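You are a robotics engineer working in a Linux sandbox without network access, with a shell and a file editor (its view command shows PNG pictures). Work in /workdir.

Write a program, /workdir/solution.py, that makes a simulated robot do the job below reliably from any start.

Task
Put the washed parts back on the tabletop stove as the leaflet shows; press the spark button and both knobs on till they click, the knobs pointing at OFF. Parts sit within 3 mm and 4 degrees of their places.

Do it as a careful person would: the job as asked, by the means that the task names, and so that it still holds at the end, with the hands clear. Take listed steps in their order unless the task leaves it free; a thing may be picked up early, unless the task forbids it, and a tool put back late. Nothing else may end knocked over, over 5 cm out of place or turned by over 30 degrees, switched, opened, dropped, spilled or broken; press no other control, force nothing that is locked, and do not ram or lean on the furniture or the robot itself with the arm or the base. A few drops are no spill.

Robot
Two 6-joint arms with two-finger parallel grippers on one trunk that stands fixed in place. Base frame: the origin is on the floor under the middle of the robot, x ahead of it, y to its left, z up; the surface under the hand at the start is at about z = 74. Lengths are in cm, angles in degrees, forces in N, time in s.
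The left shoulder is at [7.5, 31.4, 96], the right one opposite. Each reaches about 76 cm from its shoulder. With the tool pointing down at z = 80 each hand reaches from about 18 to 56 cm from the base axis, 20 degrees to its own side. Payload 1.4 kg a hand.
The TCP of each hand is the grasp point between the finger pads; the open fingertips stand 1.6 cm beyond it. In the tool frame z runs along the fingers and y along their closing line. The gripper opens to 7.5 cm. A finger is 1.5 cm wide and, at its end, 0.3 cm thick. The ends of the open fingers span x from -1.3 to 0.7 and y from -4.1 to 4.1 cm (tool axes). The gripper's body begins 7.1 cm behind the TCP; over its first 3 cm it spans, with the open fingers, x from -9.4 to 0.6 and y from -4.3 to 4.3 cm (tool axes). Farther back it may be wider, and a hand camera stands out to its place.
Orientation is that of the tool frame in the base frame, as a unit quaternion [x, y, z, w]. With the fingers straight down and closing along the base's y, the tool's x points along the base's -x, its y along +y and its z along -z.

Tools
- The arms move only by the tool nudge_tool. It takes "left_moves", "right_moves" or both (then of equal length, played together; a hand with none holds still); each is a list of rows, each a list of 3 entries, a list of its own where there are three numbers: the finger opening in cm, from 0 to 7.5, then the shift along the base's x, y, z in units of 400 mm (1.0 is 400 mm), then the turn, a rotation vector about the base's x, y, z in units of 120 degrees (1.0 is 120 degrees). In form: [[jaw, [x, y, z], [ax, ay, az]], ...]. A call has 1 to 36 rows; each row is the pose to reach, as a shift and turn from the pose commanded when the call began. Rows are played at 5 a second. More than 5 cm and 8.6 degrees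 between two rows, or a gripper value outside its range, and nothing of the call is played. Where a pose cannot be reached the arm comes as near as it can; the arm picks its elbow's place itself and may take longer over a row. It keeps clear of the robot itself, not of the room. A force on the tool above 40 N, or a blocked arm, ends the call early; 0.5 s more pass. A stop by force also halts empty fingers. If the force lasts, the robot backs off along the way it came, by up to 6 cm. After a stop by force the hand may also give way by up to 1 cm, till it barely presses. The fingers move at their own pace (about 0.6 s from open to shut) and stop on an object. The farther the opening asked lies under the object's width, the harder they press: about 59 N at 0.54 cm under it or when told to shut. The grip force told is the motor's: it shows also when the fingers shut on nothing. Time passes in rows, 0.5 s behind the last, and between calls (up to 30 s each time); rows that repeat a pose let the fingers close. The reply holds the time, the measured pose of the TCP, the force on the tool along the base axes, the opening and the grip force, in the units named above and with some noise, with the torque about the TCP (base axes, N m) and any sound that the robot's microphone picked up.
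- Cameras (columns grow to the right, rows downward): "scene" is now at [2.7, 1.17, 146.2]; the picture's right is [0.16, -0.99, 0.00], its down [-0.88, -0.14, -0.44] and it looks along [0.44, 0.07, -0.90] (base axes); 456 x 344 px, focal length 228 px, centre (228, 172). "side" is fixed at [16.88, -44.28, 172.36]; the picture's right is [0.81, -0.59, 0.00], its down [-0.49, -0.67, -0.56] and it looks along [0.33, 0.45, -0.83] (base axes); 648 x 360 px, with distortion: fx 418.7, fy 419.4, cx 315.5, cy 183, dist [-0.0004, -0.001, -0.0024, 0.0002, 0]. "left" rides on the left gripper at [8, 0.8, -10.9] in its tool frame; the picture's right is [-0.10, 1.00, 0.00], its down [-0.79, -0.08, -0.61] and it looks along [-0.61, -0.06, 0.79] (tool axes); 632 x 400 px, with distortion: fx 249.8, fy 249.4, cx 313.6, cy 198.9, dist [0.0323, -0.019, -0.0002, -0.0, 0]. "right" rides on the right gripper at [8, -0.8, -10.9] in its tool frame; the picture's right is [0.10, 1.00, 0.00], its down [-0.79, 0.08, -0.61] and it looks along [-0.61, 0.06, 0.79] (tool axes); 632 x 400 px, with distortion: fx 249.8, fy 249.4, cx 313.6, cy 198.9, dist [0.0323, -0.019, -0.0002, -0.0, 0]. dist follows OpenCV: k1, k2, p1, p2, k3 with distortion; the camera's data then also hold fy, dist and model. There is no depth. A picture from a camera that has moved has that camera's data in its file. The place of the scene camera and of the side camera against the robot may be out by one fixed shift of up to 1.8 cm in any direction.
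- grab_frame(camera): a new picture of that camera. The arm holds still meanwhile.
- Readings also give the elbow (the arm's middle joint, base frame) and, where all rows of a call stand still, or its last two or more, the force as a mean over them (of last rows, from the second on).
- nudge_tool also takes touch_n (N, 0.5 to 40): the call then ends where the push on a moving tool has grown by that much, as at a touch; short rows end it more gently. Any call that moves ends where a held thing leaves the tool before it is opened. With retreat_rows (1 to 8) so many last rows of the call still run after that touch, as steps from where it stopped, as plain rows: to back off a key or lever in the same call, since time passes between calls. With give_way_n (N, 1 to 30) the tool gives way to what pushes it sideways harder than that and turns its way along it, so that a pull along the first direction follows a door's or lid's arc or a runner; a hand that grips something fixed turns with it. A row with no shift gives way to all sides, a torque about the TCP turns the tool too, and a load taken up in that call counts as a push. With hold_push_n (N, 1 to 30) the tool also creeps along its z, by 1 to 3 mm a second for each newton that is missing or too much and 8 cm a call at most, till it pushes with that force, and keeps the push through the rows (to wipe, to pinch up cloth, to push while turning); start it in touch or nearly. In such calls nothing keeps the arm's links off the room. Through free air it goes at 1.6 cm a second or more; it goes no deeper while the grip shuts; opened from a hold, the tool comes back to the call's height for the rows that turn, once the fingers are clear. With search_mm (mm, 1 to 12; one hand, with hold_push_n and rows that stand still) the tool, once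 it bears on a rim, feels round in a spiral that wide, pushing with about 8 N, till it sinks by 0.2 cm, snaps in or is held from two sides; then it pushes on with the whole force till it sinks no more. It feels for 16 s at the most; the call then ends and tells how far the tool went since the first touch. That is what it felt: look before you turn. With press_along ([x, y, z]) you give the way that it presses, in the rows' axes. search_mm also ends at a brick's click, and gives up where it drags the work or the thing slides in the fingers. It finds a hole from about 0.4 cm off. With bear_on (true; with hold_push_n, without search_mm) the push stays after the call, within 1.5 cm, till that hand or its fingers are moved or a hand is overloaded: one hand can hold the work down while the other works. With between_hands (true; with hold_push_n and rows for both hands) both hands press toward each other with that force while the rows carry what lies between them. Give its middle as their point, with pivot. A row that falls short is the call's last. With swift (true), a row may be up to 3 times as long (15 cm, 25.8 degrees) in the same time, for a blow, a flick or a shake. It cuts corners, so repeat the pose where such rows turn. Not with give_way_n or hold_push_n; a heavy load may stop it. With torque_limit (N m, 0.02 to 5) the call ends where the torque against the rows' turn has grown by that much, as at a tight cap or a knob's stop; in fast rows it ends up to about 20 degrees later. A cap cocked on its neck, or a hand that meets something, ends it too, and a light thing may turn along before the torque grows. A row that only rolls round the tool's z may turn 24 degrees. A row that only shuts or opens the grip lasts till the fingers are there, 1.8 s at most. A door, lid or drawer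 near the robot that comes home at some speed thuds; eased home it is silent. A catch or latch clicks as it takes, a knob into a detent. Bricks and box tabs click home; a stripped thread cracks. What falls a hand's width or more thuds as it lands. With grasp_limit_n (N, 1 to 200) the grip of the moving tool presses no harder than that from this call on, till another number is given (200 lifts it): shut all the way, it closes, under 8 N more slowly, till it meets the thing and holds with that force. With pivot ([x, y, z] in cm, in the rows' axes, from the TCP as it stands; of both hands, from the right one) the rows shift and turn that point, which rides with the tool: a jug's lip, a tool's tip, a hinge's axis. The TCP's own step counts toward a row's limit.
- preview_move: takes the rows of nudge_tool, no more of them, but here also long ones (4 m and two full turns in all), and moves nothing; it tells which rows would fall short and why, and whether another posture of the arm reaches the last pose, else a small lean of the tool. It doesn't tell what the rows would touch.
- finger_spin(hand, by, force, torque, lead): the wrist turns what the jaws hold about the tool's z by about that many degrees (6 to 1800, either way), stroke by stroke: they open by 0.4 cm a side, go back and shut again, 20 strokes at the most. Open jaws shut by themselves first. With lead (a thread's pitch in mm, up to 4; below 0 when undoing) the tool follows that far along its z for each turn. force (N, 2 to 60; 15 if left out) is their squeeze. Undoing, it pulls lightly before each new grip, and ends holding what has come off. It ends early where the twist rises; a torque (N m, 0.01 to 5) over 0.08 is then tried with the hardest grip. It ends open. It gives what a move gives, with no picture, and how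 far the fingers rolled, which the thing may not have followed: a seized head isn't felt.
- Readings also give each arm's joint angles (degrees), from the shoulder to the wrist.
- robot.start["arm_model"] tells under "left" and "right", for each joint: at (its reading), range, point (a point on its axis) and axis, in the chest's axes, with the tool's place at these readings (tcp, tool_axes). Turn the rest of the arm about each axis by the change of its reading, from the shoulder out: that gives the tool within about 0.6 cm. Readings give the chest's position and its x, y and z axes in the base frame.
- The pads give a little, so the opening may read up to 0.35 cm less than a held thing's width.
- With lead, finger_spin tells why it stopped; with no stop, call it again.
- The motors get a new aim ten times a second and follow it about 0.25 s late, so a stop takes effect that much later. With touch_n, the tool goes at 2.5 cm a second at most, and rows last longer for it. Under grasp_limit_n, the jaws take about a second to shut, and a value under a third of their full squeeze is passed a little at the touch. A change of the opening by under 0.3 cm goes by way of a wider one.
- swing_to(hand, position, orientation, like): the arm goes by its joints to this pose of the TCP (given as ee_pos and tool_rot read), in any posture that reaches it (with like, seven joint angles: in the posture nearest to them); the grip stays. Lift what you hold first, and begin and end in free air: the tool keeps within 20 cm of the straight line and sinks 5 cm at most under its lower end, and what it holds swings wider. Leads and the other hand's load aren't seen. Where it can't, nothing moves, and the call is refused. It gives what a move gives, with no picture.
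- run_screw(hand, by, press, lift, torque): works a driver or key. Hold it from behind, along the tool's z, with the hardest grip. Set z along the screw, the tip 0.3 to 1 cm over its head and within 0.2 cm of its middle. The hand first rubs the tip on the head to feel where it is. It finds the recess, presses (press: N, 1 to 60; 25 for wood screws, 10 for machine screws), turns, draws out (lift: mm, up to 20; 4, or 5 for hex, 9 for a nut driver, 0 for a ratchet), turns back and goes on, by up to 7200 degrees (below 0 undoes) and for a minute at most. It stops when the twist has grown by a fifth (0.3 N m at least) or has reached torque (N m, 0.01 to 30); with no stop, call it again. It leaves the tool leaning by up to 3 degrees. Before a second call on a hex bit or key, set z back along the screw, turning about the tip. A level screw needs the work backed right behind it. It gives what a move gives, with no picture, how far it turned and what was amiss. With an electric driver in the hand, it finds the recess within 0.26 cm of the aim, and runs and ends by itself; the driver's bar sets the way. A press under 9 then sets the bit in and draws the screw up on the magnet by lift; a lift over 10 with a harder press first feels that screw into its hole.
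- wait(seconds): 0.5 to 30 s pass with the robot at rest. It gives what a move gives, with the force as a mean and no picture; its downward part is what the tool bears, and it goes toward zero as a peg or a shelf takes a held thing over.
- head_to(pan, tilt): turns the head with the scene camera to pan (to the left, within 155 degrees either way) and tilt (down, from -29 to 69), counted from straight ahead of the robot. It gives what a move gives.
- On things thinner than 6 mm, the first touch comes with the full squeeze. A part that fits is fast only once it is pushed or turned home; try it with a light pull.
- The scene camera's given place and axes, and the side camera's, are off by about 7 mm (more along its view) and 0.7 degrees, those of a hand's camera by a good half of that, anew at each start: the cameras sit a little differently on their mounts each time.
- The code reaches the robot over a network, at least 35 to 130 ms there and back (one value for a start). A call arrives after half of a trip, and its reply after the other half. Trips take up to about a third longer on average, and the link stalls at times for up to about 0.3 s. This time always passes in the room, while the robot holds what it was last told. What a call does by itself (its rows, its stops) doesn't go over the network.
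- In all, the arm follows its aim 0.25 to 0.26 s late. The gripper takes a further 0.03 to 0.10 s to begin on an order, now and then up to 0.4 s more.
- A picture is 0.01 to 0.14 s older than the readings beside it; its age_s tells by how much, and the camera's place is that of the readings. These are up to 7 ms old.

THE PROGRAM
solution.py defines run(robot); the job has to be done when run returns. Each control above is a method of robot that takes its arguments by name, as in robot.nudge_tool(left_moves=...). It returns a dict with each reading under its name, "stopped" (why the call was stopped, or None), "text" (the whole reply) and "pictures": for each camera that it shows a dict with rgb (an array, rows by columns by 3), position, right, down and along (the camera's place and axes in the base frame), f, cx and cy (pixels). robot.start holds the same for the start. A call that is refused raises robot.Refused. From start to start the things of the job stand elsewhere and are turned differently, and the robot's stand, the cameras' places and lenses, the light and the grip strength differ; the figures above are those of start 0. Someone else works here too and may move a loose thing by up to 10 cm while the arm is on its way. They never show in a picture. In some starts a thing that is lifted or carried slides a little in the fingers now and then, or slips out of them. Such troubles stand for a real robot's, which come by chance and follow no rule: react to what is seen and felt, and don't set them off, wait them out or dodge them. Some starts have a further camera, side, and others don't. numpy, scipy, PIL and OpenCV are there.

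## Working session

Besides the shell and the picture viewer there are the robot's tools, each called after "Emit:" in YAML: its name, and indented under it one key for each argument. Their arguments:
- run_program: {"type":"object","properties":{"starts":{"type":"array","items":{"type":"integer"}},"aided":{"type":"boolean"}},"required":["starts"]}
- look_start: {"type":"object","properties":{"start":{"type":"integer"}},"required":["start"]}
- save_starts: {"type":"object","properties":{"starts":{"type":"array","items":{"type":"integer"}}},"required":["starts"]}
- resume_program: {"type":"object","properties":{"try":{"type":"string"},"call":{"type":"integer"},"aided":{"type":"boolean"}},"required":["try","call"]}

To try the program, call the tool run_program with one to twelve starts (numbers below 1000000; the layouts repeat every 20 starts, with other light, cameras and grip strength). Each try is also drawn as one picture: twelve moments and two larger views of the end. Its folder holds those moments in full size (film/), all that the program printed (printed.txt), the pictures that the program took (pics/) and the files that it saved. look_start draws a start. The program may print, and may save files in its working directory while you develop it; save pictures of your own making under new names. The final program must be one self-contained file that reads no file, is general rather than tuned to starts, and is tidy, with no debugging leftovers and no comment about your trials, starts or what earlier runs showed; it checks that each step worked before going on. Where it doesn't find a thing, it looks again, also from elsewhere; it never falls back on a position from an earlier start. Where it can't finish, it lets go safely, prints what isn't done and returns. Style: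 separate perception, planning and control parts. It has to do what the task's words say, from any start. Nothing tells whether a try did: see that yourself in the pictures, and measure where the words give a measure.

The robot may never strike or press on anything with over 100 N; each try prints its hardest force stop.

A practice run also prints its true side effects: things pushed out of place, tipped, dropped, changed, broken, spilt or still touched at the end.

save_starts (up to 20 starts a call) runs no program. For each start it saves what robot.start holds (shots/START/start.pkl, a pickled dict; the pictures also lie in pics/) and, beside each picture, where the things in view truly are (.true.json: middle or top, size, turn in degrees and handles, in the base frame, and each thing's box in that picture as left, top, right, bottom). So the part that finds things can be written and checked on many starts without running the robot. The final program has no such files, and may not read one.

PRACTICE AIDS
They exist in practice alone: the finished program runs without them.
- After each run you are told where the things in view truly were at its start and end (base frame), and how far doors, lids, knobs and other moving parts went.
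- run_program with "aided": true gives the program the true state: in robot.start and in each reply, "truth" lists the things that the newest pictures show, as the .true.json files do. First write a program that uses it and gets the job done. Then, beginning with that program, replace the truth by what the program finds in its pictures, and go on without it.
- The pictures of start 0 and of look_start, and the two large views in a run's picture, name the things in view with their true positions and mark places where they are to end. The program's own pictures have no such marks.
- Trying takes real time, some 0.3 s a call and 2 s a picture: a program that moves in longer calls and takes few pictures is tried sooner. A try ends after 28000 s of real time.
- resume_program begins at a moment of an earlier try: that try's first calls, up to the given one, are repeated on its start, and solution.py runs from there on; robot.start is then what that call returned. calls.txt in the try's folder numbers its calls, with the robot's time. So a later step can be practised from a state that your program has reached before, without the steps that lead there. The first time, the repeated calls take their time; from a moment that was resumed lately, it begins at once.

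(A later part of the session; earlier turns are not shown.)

View /workdir/v/a.png

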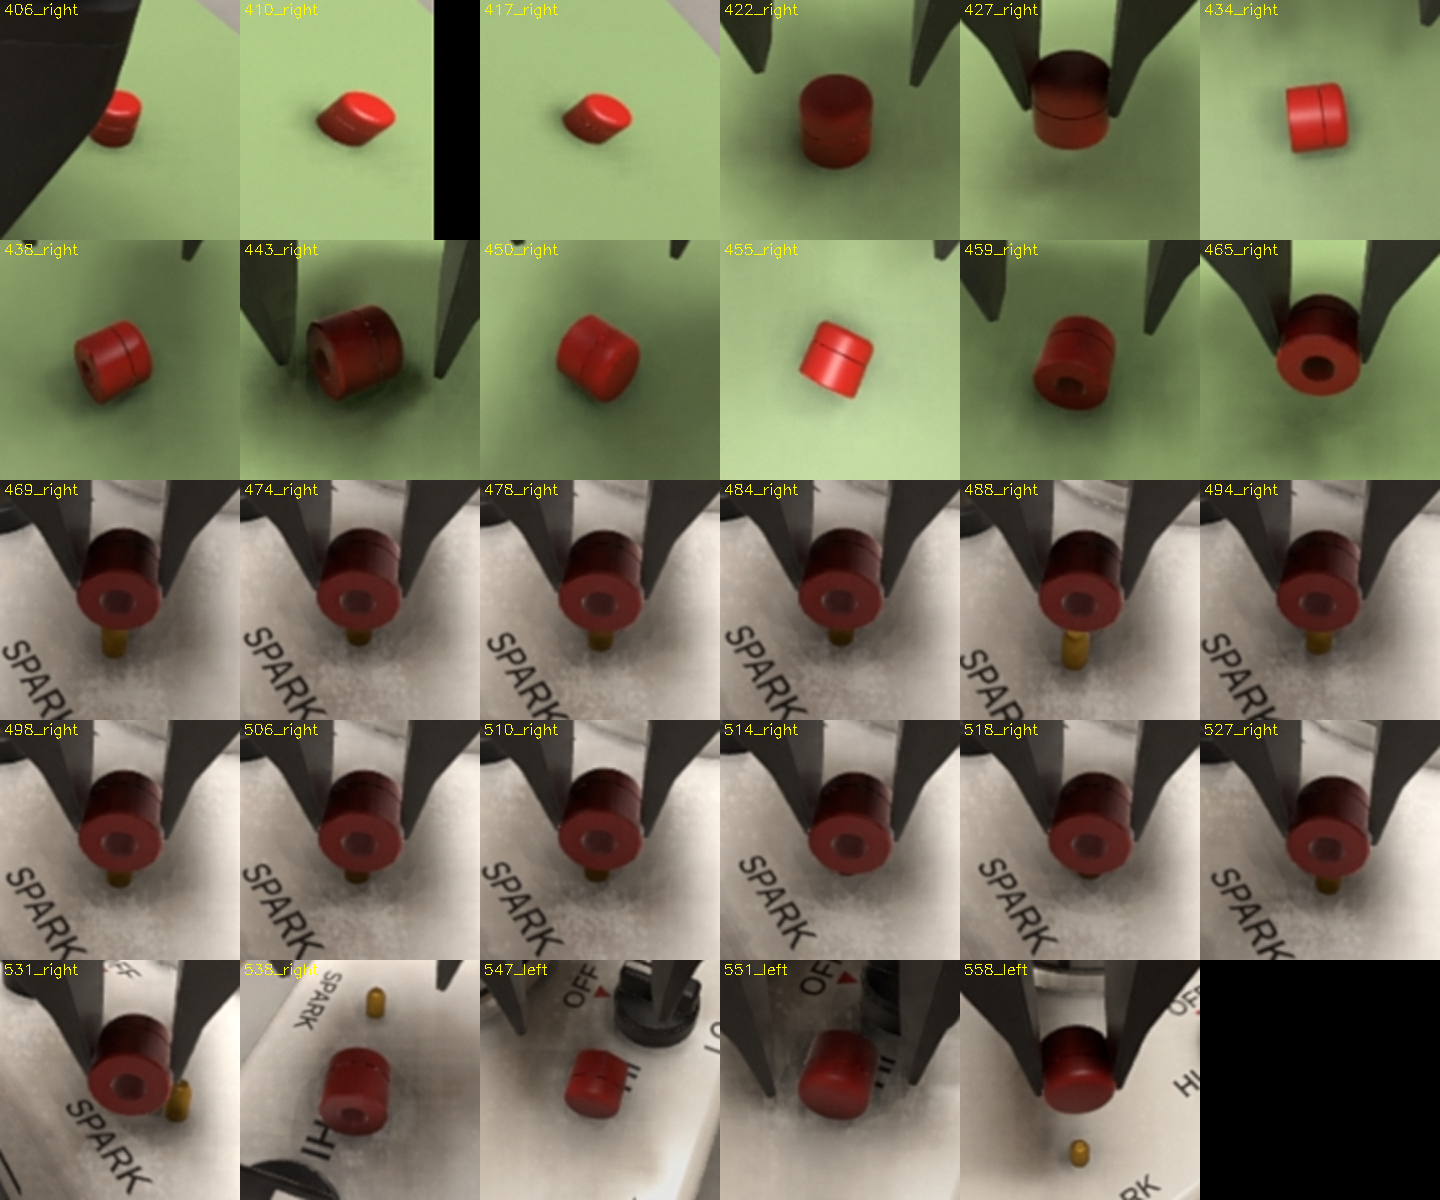

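View /workdir/v/b.png

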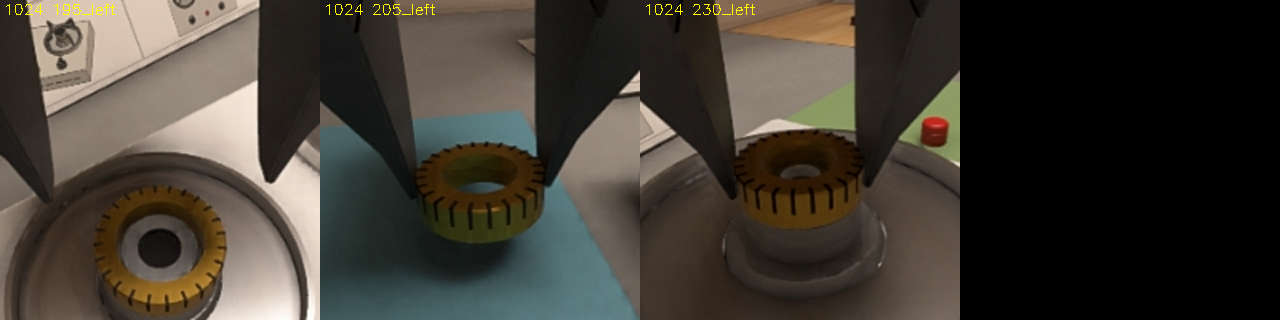

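```bash
cd /workdir && cat src/c_models.py src/f2_search.py
```

```text
# ======================================================================================
# Models of the gripper, the stove and its parts
# ======================================================================================

TABLE, BOARD_TOP, STOVE_TOP = 74.0, 74.6, 80.6
STOVE_HALF, BOARD_HALF = np.array([13.0, 19.0]), np.array([17.5, 13.5])
BURNER_X, STEM_X, SIDE_Y = 3.97, -8.84, 9.51    # on the stove's top: x to its back, y to its left
HOOP_RADIUS = 6.36                              # of a pan support
FULL_OPENING = 7.5


def box(xs, ys, zs):
    return [(x, y, z) for x in xs for y in ys for z in zs]


def pointing(yaw, tilt=0.0):
    """Tool rotation: fingers down, camera behind them as seen along yaw, leaning on by tilt."""
    return turn(2, yaw) @ turn(1, 180.0 - tilt)


def gripper_shape(hand, opening):
    """The fingers' outline and the solids of the whole gripper, in the tool's frame."""
    shape = Shape(tone=-1, spacing=0.3)
    plate_side = 1 if hand == 'left' else -1
    for side in (1, -1):
        def at(*corners):
            return np.array(corners) * [1, side, 1] + [0, side * opening / 2, 0]

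        tip, knee, root, pad, heel, back, top = at(
            (0.615, 0.293, 1.6), (0.652, 0.753, -1.143), (0.65, 2.13, -4.4), (0.615, 0.0, 1.6),
            (-0.478, 0.0, 1.63), (-1.763, 0.0, 0.218), (-4.975, 0.215, -3.372))
        inner, front = [0, -side, 0], [1, 0, 0]
        shape.line(tip, knee, front, [-1, side, 0]).line(knee, root, front, [-1, side, 0])
        shape.line(pad, tip, front, UP, spacing=0.1).line(pad, heel, inner, UP, spacing=0.2)
        shape.line(heel, back, inner, [-1, 0, 1]).line(back, top, inner, [-1, 0, 1])
        waist = [(0.64, 0.0, -1.13), (0.64, 0.75, -1.13), (-2.93, 0.08, -1.13), (-2.93, 0.75, -1.13)]
        end = [(0.61, 0.0, 1.6), (0.61, 0.28, 1.6), (-0.47, 0.0, 1.62), (-0.47, 0.28, 1.62),
               (-1.73, 0.0, 0.19), (-1.73, 0.5, 0.19)]
        base = [(0.66, 2.55, -5.3), (0.66, 2.6, -7.2), (0.66, 0.1, -7.2), (-8.4, 0.45, -7.2),
                (-8.4, 2.6, -7.2), (-6.7, 2.55, -5.3)]
        shape.solids += [Block(at(*end, *waist), 0.08), Block(at(*waist, *base), 0.12)]
        if side == plate_side:
            shape.solids.append(Block(at(*box((-9.4, 0.7), (-3.4, 2.8), (-8.4, -6.2)))))
    shape.solids.append(Block(box((-9.4, 0.7), (-4.5, 4.5), (-18.0, -7.0))))
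    return shape


def finger_outline(hand, opening):
    shape = gripper_shape(hand, opening)
    shape.solids = []
    return shape


@lru_cache(None)
def gripper_cloud(hand, opening, spacing=1.0):
    """Points on the gripper and its camera, with the room that each of them should keep."""
    lens = pose(turn(1, -37.5), (8.0, 0.8 if hand == 'left' else -0.8, -10.9))
    camera = Block(carry(lens, box((-1.1, 1.1), (-1.6, 1.6), (-2.2, 0.0))))
    stalk = Block(box((0.0, 8.0), (-0.4, 0.4), (-12.4, -11.6)))
    points = np.vstack([solid.surface(spacing) for solid in [*gripper_shape(hand, opening).solids, camera, stalk]])
    points = points[points[:, 2] > -14]
    return points, 0.12 + 0.035 * (1.6 - points[:, 2])


def stove_shape():
    shape = Shape(tone=-1)
    (half_x, half_y), seat = STOVE_HALF, 0.81
    for side, jet in ((1, 1.005), (-1, 0.703)):
        x, y = side * half_x, side * half_y
        shape.line([x, 1 - half_y, 0], [x, half_y - 1, 0], UP, [side, 0, 0], 0.89, 1.0, tone=1, crease=0)
        shape.line([1 - half_x, y, 0], [half_x - 1, y, 0], UP, [0, side, 0], 0.89, 1.0, tone=1, crease=0)
        y = side * SIDE_Y
        shape.lathe([(0, 0, 0), (3, 0, 1), (3, 0.46, 0), (2.79, seat, 0), (0, seat, 0)], (BURNER_X, y))
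        shape.lathe([(0, seat, 0), (jet, seat, 1), (jet, 1.7, 0), (jet - 0.17, 2.07, 0), (0, 2.07, 0)],
                    (BURNER_X, y))
        shape.marks += [(-5.13, y + 0.085, 0.72, 1.9), (-6.183, y, 0.6, 0.9),    # OFF and its arrow
                        (-8.82, y + 3.426, 0.9, 1.2), (-11.879, y, 0.7, 1.4)]    # HI and LO
    for y in (-SIDE_Y, 0, SIDE_Y):
        shape.lathe([(0, 0, 0), (0.4, 0, 1), (0.4, 0.915, 0), (0.21, 1.215, 0), (0, 1.215, 0)], (STEM_X, y))
    shape.marks.append((-11.314, 0.061, 0.8, 2.5))    # SPARK
    bevelled = [box((dx - half_x, half_x - dx), (dy - half_y, half_y - dy), (TABLE - STOVE_TOP, -dz))
                for dx, dy, dz in 0.52 * (1 - np.eye(3))]
    shape.solids.append(Block(np.vstack(bevelled), -0.15))
    return shape


def sheet_shape(half_x, half_y, thickness):
    """A flat rectangle whose face is the plane z = 0."""
    shape = Shape(tone=1, spacing=1.0)
    for side in (1, -1):
        x, y = side * half_x, side * half_y
        shape.line([x, -half_y, 0], [x, half_y, 0], UP, [side, 0, 0])
        shape.line([-half_x, y, 0], [half_x, y, 0], UP, [0, side, 0])
    shape.solids.append(Block(box((-half_x, half_x), (-half_y, half_y), (-thickness, 0)), -0.05))
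    return shape


def pan_shape():
    return Shape(spacing=0.4).lathe([(3.116, 0, 1), (7.14, 0, 1), (7.206, 1.409, 0.5), (6.912, 1.409, 0.5),
                                     (6.7, 0.31, 0), (3.116, 0.31, 0.3)])


def head_shape(radius, boss, bore):
    return Shape(spacing=0.2).lathe([
        (0, 1.3, 0), (bore + 0.06, 1.3, 0), (bore + 0.06, 0, 1), (radius, 0, 0.5), (radius, 1.425, 0.3),
        (radius - 0.1, 1.523, 0.3), (boss, 1.523, 0.5), (boss, 1.79, 0), (boss - 0.19, 2.126, 0.5), (bore, 2.126, 1),
        (bore, 1.7, 0), (0, 1.7, 0)])


def ring_shape(radius, bore):
    return Shape(spacing=0.2).lathe([(bore, 0, 1), (radius, 0, 1), (radius, 1.28, 0), (bore, 1.28, 0.5)])


def cap_shape(radius):
    return Shape(tone=-1, spacing=0.2).lathe([
        (0, 0, 0), (radius - 1.01, 0, 0.3), (radius - 1.0, 0.56, 0.3), (radius, 0.56, 0.3), (radius, 1.19, 0),
        (0.6 * radius, 1.32, 0), (0, 1.4, 0)])


def support_foot():
    return Shape(tone=-1, spacing=0.4).lathe([(5.974, 0, 0), (6.752, 0, 0), (6.752, 0.548, 0), (5.974, 0.548, 0)])


def support_shape():
    shape = support_foot()
    for yaw in (0, 90, 180, 270):
        frame = upright(0, 0, 0, yaw)
        shape.prism([(6.032, 0.35), (6.68, 0.35), (6.684, 4.22), (5.815, 4.22)], 0.557, frame, crease=0)
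        shape.prism([(3.992, 4.023), (6.687, 4.023), (6.687, 5.067), (6.438, 5.345), (3.326, 5.345),
                     (3.326, 4.688)], 0.569, frame, crease=0)
    return shape


def knob_foot():
    return Shape(tone=-1, spacing=0.2).lathe([(0, 0, 0), (1.905, 0, 1), (1.905, 1.08, 0), (1.705, 1.33, 0),
                                              (0, 1.33, 0)])


def knob_shape():
    """The knob, with its white pointer along x."""
    shape = knob_foot()
    shape.prism([(-1.688, 1.03), (1.688, 1.03), (1.688, 2.774), (-1.688, 2.774)], 1.179, np.eye(4), 0.354,
                crease=0)
    pointer = [(0.212, -0.158, 2.774), (1.561, -0.158, 2.774), (1.561, 0.158, 2.774), (0.212, 0.158, 2.774)]
    for i in range(4):
        shape.line(pointer[i - 1], pointer[i], UP, UP, spacing=0.15)
    return shape


def button_shape():
    return Shape(spacing=0.15).lathe([(0, 0, 0), (1.097, 0, 1), (1.097, 1.773, 0), (0.899, 1.971, 0),
                                      (0, 1.971, 0)])


GREY = [(0.76, 1.08), (0.78, 1.08)]    # ranges of green to red, and of blue to green
BRASS = [(0.55, 1.02), (0.0, 0.76)]
RED = [(0.0, 0.55), (0.0, 2.0)]


@dataclass
class Paint:
    """The colours by which a part is told from others of a like outline."""
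    colour: list
    face: tuple                   # radius and height of a circle that has this colour
    shade: float = np.inf         # its greatest brightness against the ground around
    spot: tuple = (0, 0, 0)       # a telling point
    contrast: tuple = None        # the range of that point's brightness against the face
    rough: tuple = None           # radius and heading of the edges on a disc's top: a step (0) or slots (90)
    smooth: tuple = None          # the same for those that only its other side has


@dataclass(eq=False)
class Kind:
    """A kind of part. Its frame has its origin in the middle of its foot."""
    name: str
    shape: Shape
    paint: Paint
    radius: float
    height: float
    width: float          # of what the fingers pinch
    tips: tuple           # heights for the fingertips, the best first
    pinches: tuple = ((0, 0, 0, 0),)    # heading, x, y, and the change of x with the tool's lean
    period: int = 0       # the turn that brings it onto itself; 0 if it is round
    foot: Shape = None    # the round portion of a part that is not round
    twists: tuple = (0,)  # turns by which the closing fingers can bring it round
    reverse: object = None    # of a disc: the kind that it is when it lies the other way up
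    upturned: bool = False

    def add_reverse(self, paint, tips):
        self.reverse = replace(self, name=f'upturned {self.name}', shape=self.shape.upended(self.height),
                               paint=paint, tips=tips, reverse=self, upturned=True)

    @property
    def proper(self):
        return self.reverse if self.upturned else self

    @property
    def opening(self):
        return min(self.width + 1.8, FULL_OPENING)

    def doubt(self, turn_deg, shift_cm):
        """A covariance of the part's pose; a round part needs none about its own axis."""
        return np.diag(spread((turn_deg, turn_deg, min(2 * turn_deg, 6) if self.period else 0.01), shift_cm) ** 2)

    def turns(self, twists=(0,)):
        """The turns that bring it onto itself, each with each of the twists."""
        return np.array([upright(0, 0, 0, yaw + twist) for yaw in range(0, 360, self.period or 10) for twist in twists])

    @cached_property
    def grips(self):
        """Poses of the tool in the part's frame, and what each costs for being shallow or short.

        At the end of the arm's reach a disc may be pinched short of its middle.
        """
        rows = []
        for tilt in (*range(-45 if self.upturned else -20, 45, 5), 45, 47.5, 50, 52.5, 55, 60, 65):
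            sine = np.sin(np.radians(tilt))
            shorts = (0, 0.7, 1.3) if self.width > 4 and 40 <= tilt <= 55 else (0,)
            for heading, x, y, slide in self.pinches:
                R = pointing(heading, tilt)
                contact = R @ [0.5 * sine, 0, 1.6]
                lowest = min(R[2] @ [0.615, 0, 1.6], R[2] @ [-0.478, 0, 1.63])
                rows += [(pose(R, (x + slide * sine - short - contact[0], y - contact[1], tip - lowest)),
                          2 * (tip - self.tips[0]) + 1.5 * short ** 2) for tip in self.tips for short in shorts]
        return [np.array(column) for column in zip(*rows)]


STOVE = stove_shape()
BOARD = sheet_shape(*BOARD_HALF, BOARD_TOP - TABLE)
LEAFLET = sheet_shape(15.0, 21.5, 0.3)

PAN = Kind('drip pan', pan_shape(), Paint(GREY, (5.0, 0.31)),
           7.21, 1.41, 0.3, (0.5, 0.75), ((0, 0, 7.05, 0), (0, 0, -7.05, 0)))
LARGE_HEAD = Kind('large burner head', head_shape(2.815, 1.924, 1.009),
                  Paint(GREY, (2.3, 1.52), spot=(0, 0, 1.9), contrast=(0, 0.68), rough=(1.9, 0)),
                  2.82, 2.13, 5.6, (0.4, 0.6, 0.8))
SMALL_HEAD = Kind('small burner head', head_shape(2.165, 1.268, 0.705),
                  Paint(GREY, (1.65, 1.52), spot=(0, 0, 2.0), contrast=(0, 0.68), rough=(1.35, 0)),
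                  2.17, 2.13, 4.3, (0.4, 0.6, 0.8))
LARGE_RING = Kind('large flame ring', ring_shape(2.88, 1.965), Paint(BRASS, (2.35, 1.3), rough=(2.65, 90)),
                  2.88, 1.3, 5.8, (0.25, 0.5, 0.75))
SMALL_RING = Kind('small flame ring', ring_shape(2.247, 1.324), Paint(BRASS, (1.75, 1.3), rough=(2.02, 90)),
                  2.25, 1.3, 4.5, (0.25, 0.5, 0.75))
LARGE_CAP = Kind('large burner cap', cap_shape(2.911),
                 Paint(GREY, (1.9, 1.3), 0.72, (0, 0, 1.4), (0.75, 1.7), smooth=(1.9, 0)),
                 2.91, 1.4, 5.8, (0.55, 0.75))
SMALL_CAP = Kind('small burner cap', cap_shape(2.25),
                 Paint(GREY, (1.4, 1.3), 0.72, (0, 0, 1.4), (0.75, 1.7), smooth=(1.25, 0)),
                 2.25, 1.4, 4.5, (0.55, 0.75))
SUPPORT = Kind('pan support', support_shape(), Paint(GREY, (HOOP_RADIUS, 0.55), 0.85),
               6.75, 5.35, 0.57, (3.3,), ((180, 5.2, 0, -1.2), (0, 4.6, 0, 1.2)), 90, support_foot())
KNOB = Kind('stove knob', knob_shape(), Paint(GREY, (1.35, 1.33), 1.05, (0.9, 0, 2.77), (1.45, np.inf)),
            1.9, 2.77, 1.18, (1.65,), ((0, 0, 0, 0), (180, 0, 0, 0)), 360, knob_foot(), twists=(0, -12, 12, -22, 22))
BUTTON = Kind('spark button', button_shape(), Paint(RED, (0.5, 1.97)), 1.1, 1.97, 2.2, (0.7,))
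KINDS = (PAN, SUPPORT, LARGE_HEAD, SMALL_HEAD, LARGE_RING, SMALL_RING, LARGE_CAP, SMALL_CAP, KNOB, BUTTON)

LARGE_HEAD.add_reverse(Paint(GREY, (0.7, 2.13), rough=(1.05, 0), smooth=(1.9, 0)), (0.85, 1.1, 1.35))
SMALL_HEAD.add_reverse(Paint(GREY, (0.7, 2.13), rough=(0.75, 0), smooth=(1.4, 0)), (0.85, 1.1, 1.35))
LARGE_RING.add_reverse(Paint(BRASS, (2.35, 1.3), smooth=(2.65, 90)), LARGE_RING.tips)
SMALL_RING.add_reverse(Paint(BRASS, (1.75, 1.3), smooth=(2.02, 90)), SMALL_RING.tips)
LARGE_CAP.add_reverse(Paint(GREY, (2.4, 0.84), 0.72, rough=(1.9, 0)), (0.25, 0.4))
SMALL_CAP.add_reverse(Paint(GREY, (1.75, 0.84), 0.72, rough=(1.25, 0)), (0.25, 0.4))


@dataclass(eq=False)
class Place:
    """Where a part belongs on the stove."""
    name: str
    kind: Kind
    local: np.ndarray
    depth: float          # how far the part goes down over what receives it
    stop: float           # how far short of that it may stop while it is held
    clicks: bool = False


def leaflet_places():
    """The places in the leaflet's order; the large burner is the left one."""
    sides = (('left', SIDE_Y), ('right', -SIDE_Y))
    layers = [((PAN, PAN), 0.0, 0, 0.81, 0.3), ((LARGE_HEAD, SMALL_HEAD), 0.81, 0, 1.26, 0.35),
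              ((LARGE_RING, SMALL_RING), 2.34, 0, 0.7, 0.3), ((LARGE_CAP, SMALL_CAP), 3.08, 0, 0.6, 0.4),
              ((SUPPORT, SUPPORT), 0.3, 45, 1.1, 0.35)]
    places = [Place(f'{side} {kind.name}', kind, upright(BURNER_X, y, z, yaw), depth, stop)
              for kinds, z, yaw, depth, stop in layers for kind, (side, y) in zip(kinds, sides)]
    places += [Place(f'{side} {KNOB.name}', KNOB, upright(STEM_X, y, 0.03), 1.2, 0.7, True) for side, y in sides]
    return places + [Place(BUTTON.name, BUTTON, upright(STEM_X, 0, 0.03), 1.2, 0.7, True)]


PLACES = leaflet_places()




# ======================================================================================
# Perception: finding things whose place is not known
# ======================================================================================

def scan(view, shape, T, offsets, others=(), count=48):
    """How well the picture bears out the shape at T when it is shifted by each of the offsets."""
    outline = outline_of(view, [(shape, pose())], T, others, count)
    if outline is None:
        return np.zeros(len(offsets))
    points, normal, tone = outline
    to_camera = inverse(view.camera)
    seen = carry(to_camera @ T, points) + (offsets @ to_camera[:3, :3].T)[:, None]
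    return view.agreement(view.pixels(seen.astype(np.float32)), normal, tone).mean(1)


def find_large(view, shape, guess, half, sigma, others=()):
    """Fit a large thing that stands within `half` (x, y) of the guess, turned by up to 24 degrees."""
    offsets = grid(*(steps(-h, h, 1.0) for h in half), [0.0])
    trials = [pose(turn(2, yaw) @ guess[:3, :3], guess[:3, 3]) for yaw in range(-24, 25, 3)]
    scores = np.array([scan(view, shape, T, offsets, others, 100) for T in trials])
    i, j = np.unravel_index(scores.argmax(), scores.shape)
    return search_pose(view, [(shape, pose())], shifted(trials[i], offsets[j]), sigma, others)


def find_stove(view):
    """The stove's pose from the head's picture, whose camera is corrected to see it level."""
    fit = find_large(view, STOVE, upright(45, 5, STOVE_TOP), (22, 35), spread((0.7, 0.7, 2), 1.2))
    if fit.support < 0.6:
        return None
    stove = upright(*fit.pose[:2, 3], STOVE_TOP, yaw_of(fit.pose))
    view.camera = stove @ inverse(fit.pose) @ view.camera
    return stove


def find_boards(view, stove):
    """The draining boards on either side of the stove."""
    green, sigma = view.greenness(), spread((0.3, 0.3, 2), (1, 1, 0.2))
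    fits = [find_large(green, BOARD, stove @ upright(0, side * 35, BOARD_TOP - STOVE_TOP), (10, 10), sigma,
                       [(STOVE, stove)]) for side in (1, -1)]
    return [upright(*fit.pose[:2, 3], BOARD_TOP, yaw_of(fit.pose)) for fit in fits if fit.support > 0.45]


def find_leaflets(view, stove):
    """The leaflet, which leans back on its stand behind the stove."""
    guess = stove @ upright(27, 0, TABLE - STOVE_TOP) @ pose(turn(1, -58)) @ upright(15, 0, 0)
    fit = find_large(view, LEAFLET, guess, (10, 14), spread((0.5, 2, 2), (1, 1, 0.5)), [(STOVE, stove)])
    return [fit.pose] if fit.support > 0.6 else []


class Coverage:
    """Tiles on the table and on the stove's top, and how much each of them needs a look."""

    TILE = STOVE_HALF / [2, 3]

    def __init__(self, stove):
        local = grid(np.arange(-3, 7) + 0.5, np.arange(-10, 10) + 0.5) * self.TILE
        on_stove = (np.abs(local) < STOVE_HALF).all(1)
        self.tiles = carry(stove, np.c_[local, np.where(on_stove, 0, (TABLE + BOARD_TOP) / 2 - STOVE_TOP)])
        beside = (np.abs(local[:, 1]) > 10) & (np.abs(local[:, 1]) < 52) & (local[:, 0] < 27)
        self.need = np.where(beside & ~on_stove, 1.0, 0.2)
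        self.cameras = []    # of the looks so far

    def expect(self, points, radius):
        """Something may have come to lie within the radius of one of these points."""
        distance = np.linalg.norm(self.tiles[:, None, :2] - np.reshape(points, (-1, 3))[:, :2], axis=2).min(1)
        self.need = np.maximum(self.need, 0.1 + 2 / (1 + (distance / radius) ** 4))
        self.cameras = []

    def note(self, camera, quality):
        self.need *= 1 - 0.85 * quality
        self.cameras.append(camera)


def has_colour(view, kind, T, others):
    paint = kind.paint
    face = view.colour(carry(T, circle(*paint.face)), others)
    if not all(low <= ratio <= high for ratio, (low, high) in zip(face[1:] / face[:-1], paint.colour)):
        return False
    return not face.mean() > paint.shade * view.colour(carry(T, circle(kind.radius + 1.2, 0)), others).mean()


def has_spot(view, kind, T, others):
    paint = kind.paint
    if paint.contrast is None:
        return True
    spot, face = (view.colour(carry(T, points), others).mean() for points in ([paint.spot], circle(*paint.face)))
    return paint.contrast[0] < spot / face < paint.contrast[1]


def roughness(view, part, radius, heading, others):
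    """How sharply the brightness changes along most of some short strips all round the top of a disc."""
    strip = carry(upright(radius, 0, part.kind.paint.face[1] + (0 if heading else 0.2), heading),
                  grid(np.linspace(-0.4, 0.4, 9), np.linspace(-0.1, 0.1, 5), [0]).reshape(9, 5, 3))
    strips = np.array([carry(T, strip) for T in part.pose @ part.kind.turns()])
    grey, free = view.tints(strips).mean((2, 3)), view.shows(strips.mean((1, 2)), others)
    kink = np.abs(grey[:, 4:] + grey[:, :-4] - 2 * grey[:, 2:-2]).max(1) / (grey.mean(1) + 0.05)
    return np.median(kink[free]) if free.any() else np.nan


def has_side_up(view, part, others):
    """Whether a disc shows the side that it is taken to."""
    paint, limit = part.kind.paint, 0.145
    return ((not paint.rough or roughness(view, part, *paint.rough, others) > limit)
            and (not paint.smooth or roughness(view, part, *paint.smooth, others) < limit))


def candidates(view, kind, bases, count):
    """Poses, each within a tile of one of the bases, at which the picture suggests a part of this kind."""
    offsets = grid(*(steps(-side / 2, side / 2, 0.4) for side in Coverage.TILE), [0.0])
    scores = np.array([scan(view, kind.foot or kind.shape, T, offsets) for T in bases]).ravel()
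    points = (bases[:, None, :3, 3] + offsets).reshape(-1, 3)
    for _ in range(count):
        if not (scores > 0.45).any():
            break
        best = scores.argmax()
        yield pose(bases[best // len(offsets), :3, :3], points[best])
        scores[np.linalg.norm(points - points[best], axis=1) < kind.radius] = 0


def propped_guesses(view, kind, tiles, others):
    """Poses, with their covariances, at which a part of this kind may lie on other things or lean on them."""
    slopes = np.radians([slope for slope in grid(*[steps(-45, 45, 15)] * 2, [0.0]) if np.linalg.norm(slope) < 46])
    heights = np.maximum(kind.radius * np.sin(np.linalg.norm(slopes, axis=1)), 1.0) + 0.3
    bases = pose(from_rotvec(slopes), tiles[:, None] + np.outer(heights, UP)).reshape(-1, 4, 4)
    facing = dot(bases[:, :3, 2], unit(view.camera[:3, 3] - bases[:, :3, 3])) > 0.55
    for guess in candidates(view, kind, bases[facing], 5):
        covariance = kind.doubt(12, (0.8, 0.8, 0.8))
        yield search_pose(view, [(kind.foot or kind.shape, pose())], guess, covariance, others).pose, covariance


def guesses(view, scene, kind, tiles):
    """Poses, with their covariances, at which a part of this kind may stand."""
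    eye = view.camera[:3, 3]
    for point in (T[:3, 3] for T in candidates(view, kind, pose(position=tiles), 15)):
        poses, covariance = scene.resting(kind, point)
        for T in poses:
            yield pose(T[:3, :3], eye + (point - eye) * (T[2, 3] - eye[2]) / (point[2] - eye[2])), covariance
    if scene.approached and scene.approached.kind is kind.proper and kind.proper in scene.missing():
        guess, covariance = raised(scene.goal(scene.approached), 0.4), kind.doubt(10, (1.0, 1.0, 0.5))
        yield search_pose(view, [(kind.shape, pose())], guess, covariance, scene.landmarks()).pose, covariance


def fit_parts(view, kind, guess, covariance, others):
    """The parts of this kind, however turned, that the picture may show near the guess."""
    if not has_colour(view, kind, guess, others):
        return
    if kind.period:
        offsets, covariance[2, 2] = grid(*[steps(-0.5, 0.5, 0.17)] * 2, [0.0]), np.radians(9) ** 2
        trials = [guess @ upright(0, 0, 0, yaw) for yaw in np.arange(0, kind.period, 6 if kind.radius > 4 else 10)]
        guess = max(trials, key=lambda T: scan(view, kind.shape, T, offsets, count=100).max())
    elif not has_spot(view, kind, guess, others):
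        return
    for yaw in range(0, kind.period or 1, 180):
        fit = search_pose(view, [(kind.shape, pose())], guess @ upright(0, 0, 0, yaw), covariance, others, tries=1)
        if fit.support > 0.64 and fit.seen > 25 and all(test(view, kind, fit.pose, others)
                                                        for test in (has_colour, has_spot)):
            edges = kind.shape.facing(carry(inverse(fit.pose), view.camera[:3, 3]))
            shown = view.shows(carry(fit.pose, edges.points), others).mean()
            if shown > 0.55:
                yield Part(kind, fit.pose, fit.covariance, fit.support * shown * (fit.seen / kind.radius) ** 0.1)


def has_gone(view, part, others):
    """Whether the picture plainly shows the spot where a loose part was, but not the part."""
    around = carry(part.pose, circle(part.kind.radius + 0.5, 0.5))
    if np.linalg.norm(around - view.camera[:3, 3], axis=1).max() > 40 or not view.shows(around, others).all():
        return False
    offsets = grid(*[steps(-1.0, 1.0, 0.2)] * 2, [0.0])
    scores = scan(view, part.kind.foot or part.kind.shape, part.pose, offsets, others)
    return scores.max() < 0.4 or not has_colour(view, part.kind, shifted(part.pose, offsets[scores.argmax()]), others)


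def find_parts(view, scene, kinds, tiles):
    """Add to the scene the parts of these kinds that the picture shows on the tiles."""
    def try_out(kind, trials, least_merit):
        for guess, covariance in trials:
            for part in fit_parts(view, kind, guess, covariance, others):
                if part.merit > least_merit and (kind.proper not in scene.fallen or has_side_up(view, part, others)):
                    scene.admit(part)

    others, missing = scene.landmarks() + [(LEAFLET, T) for T in scene.leaflets], scene.missing()
    for kind in [*kinds, *(kind.reverse for kind in kinds if kind.reverse and kind in scene.fallen)]:
        try_out(kind, guesses(view, scene, kind, tiles), 0.0)
        if kind in missing and kind in scene.propped:
            try_out(kind, propped_guesses(view, kind, tiles, others), 1.0)
```

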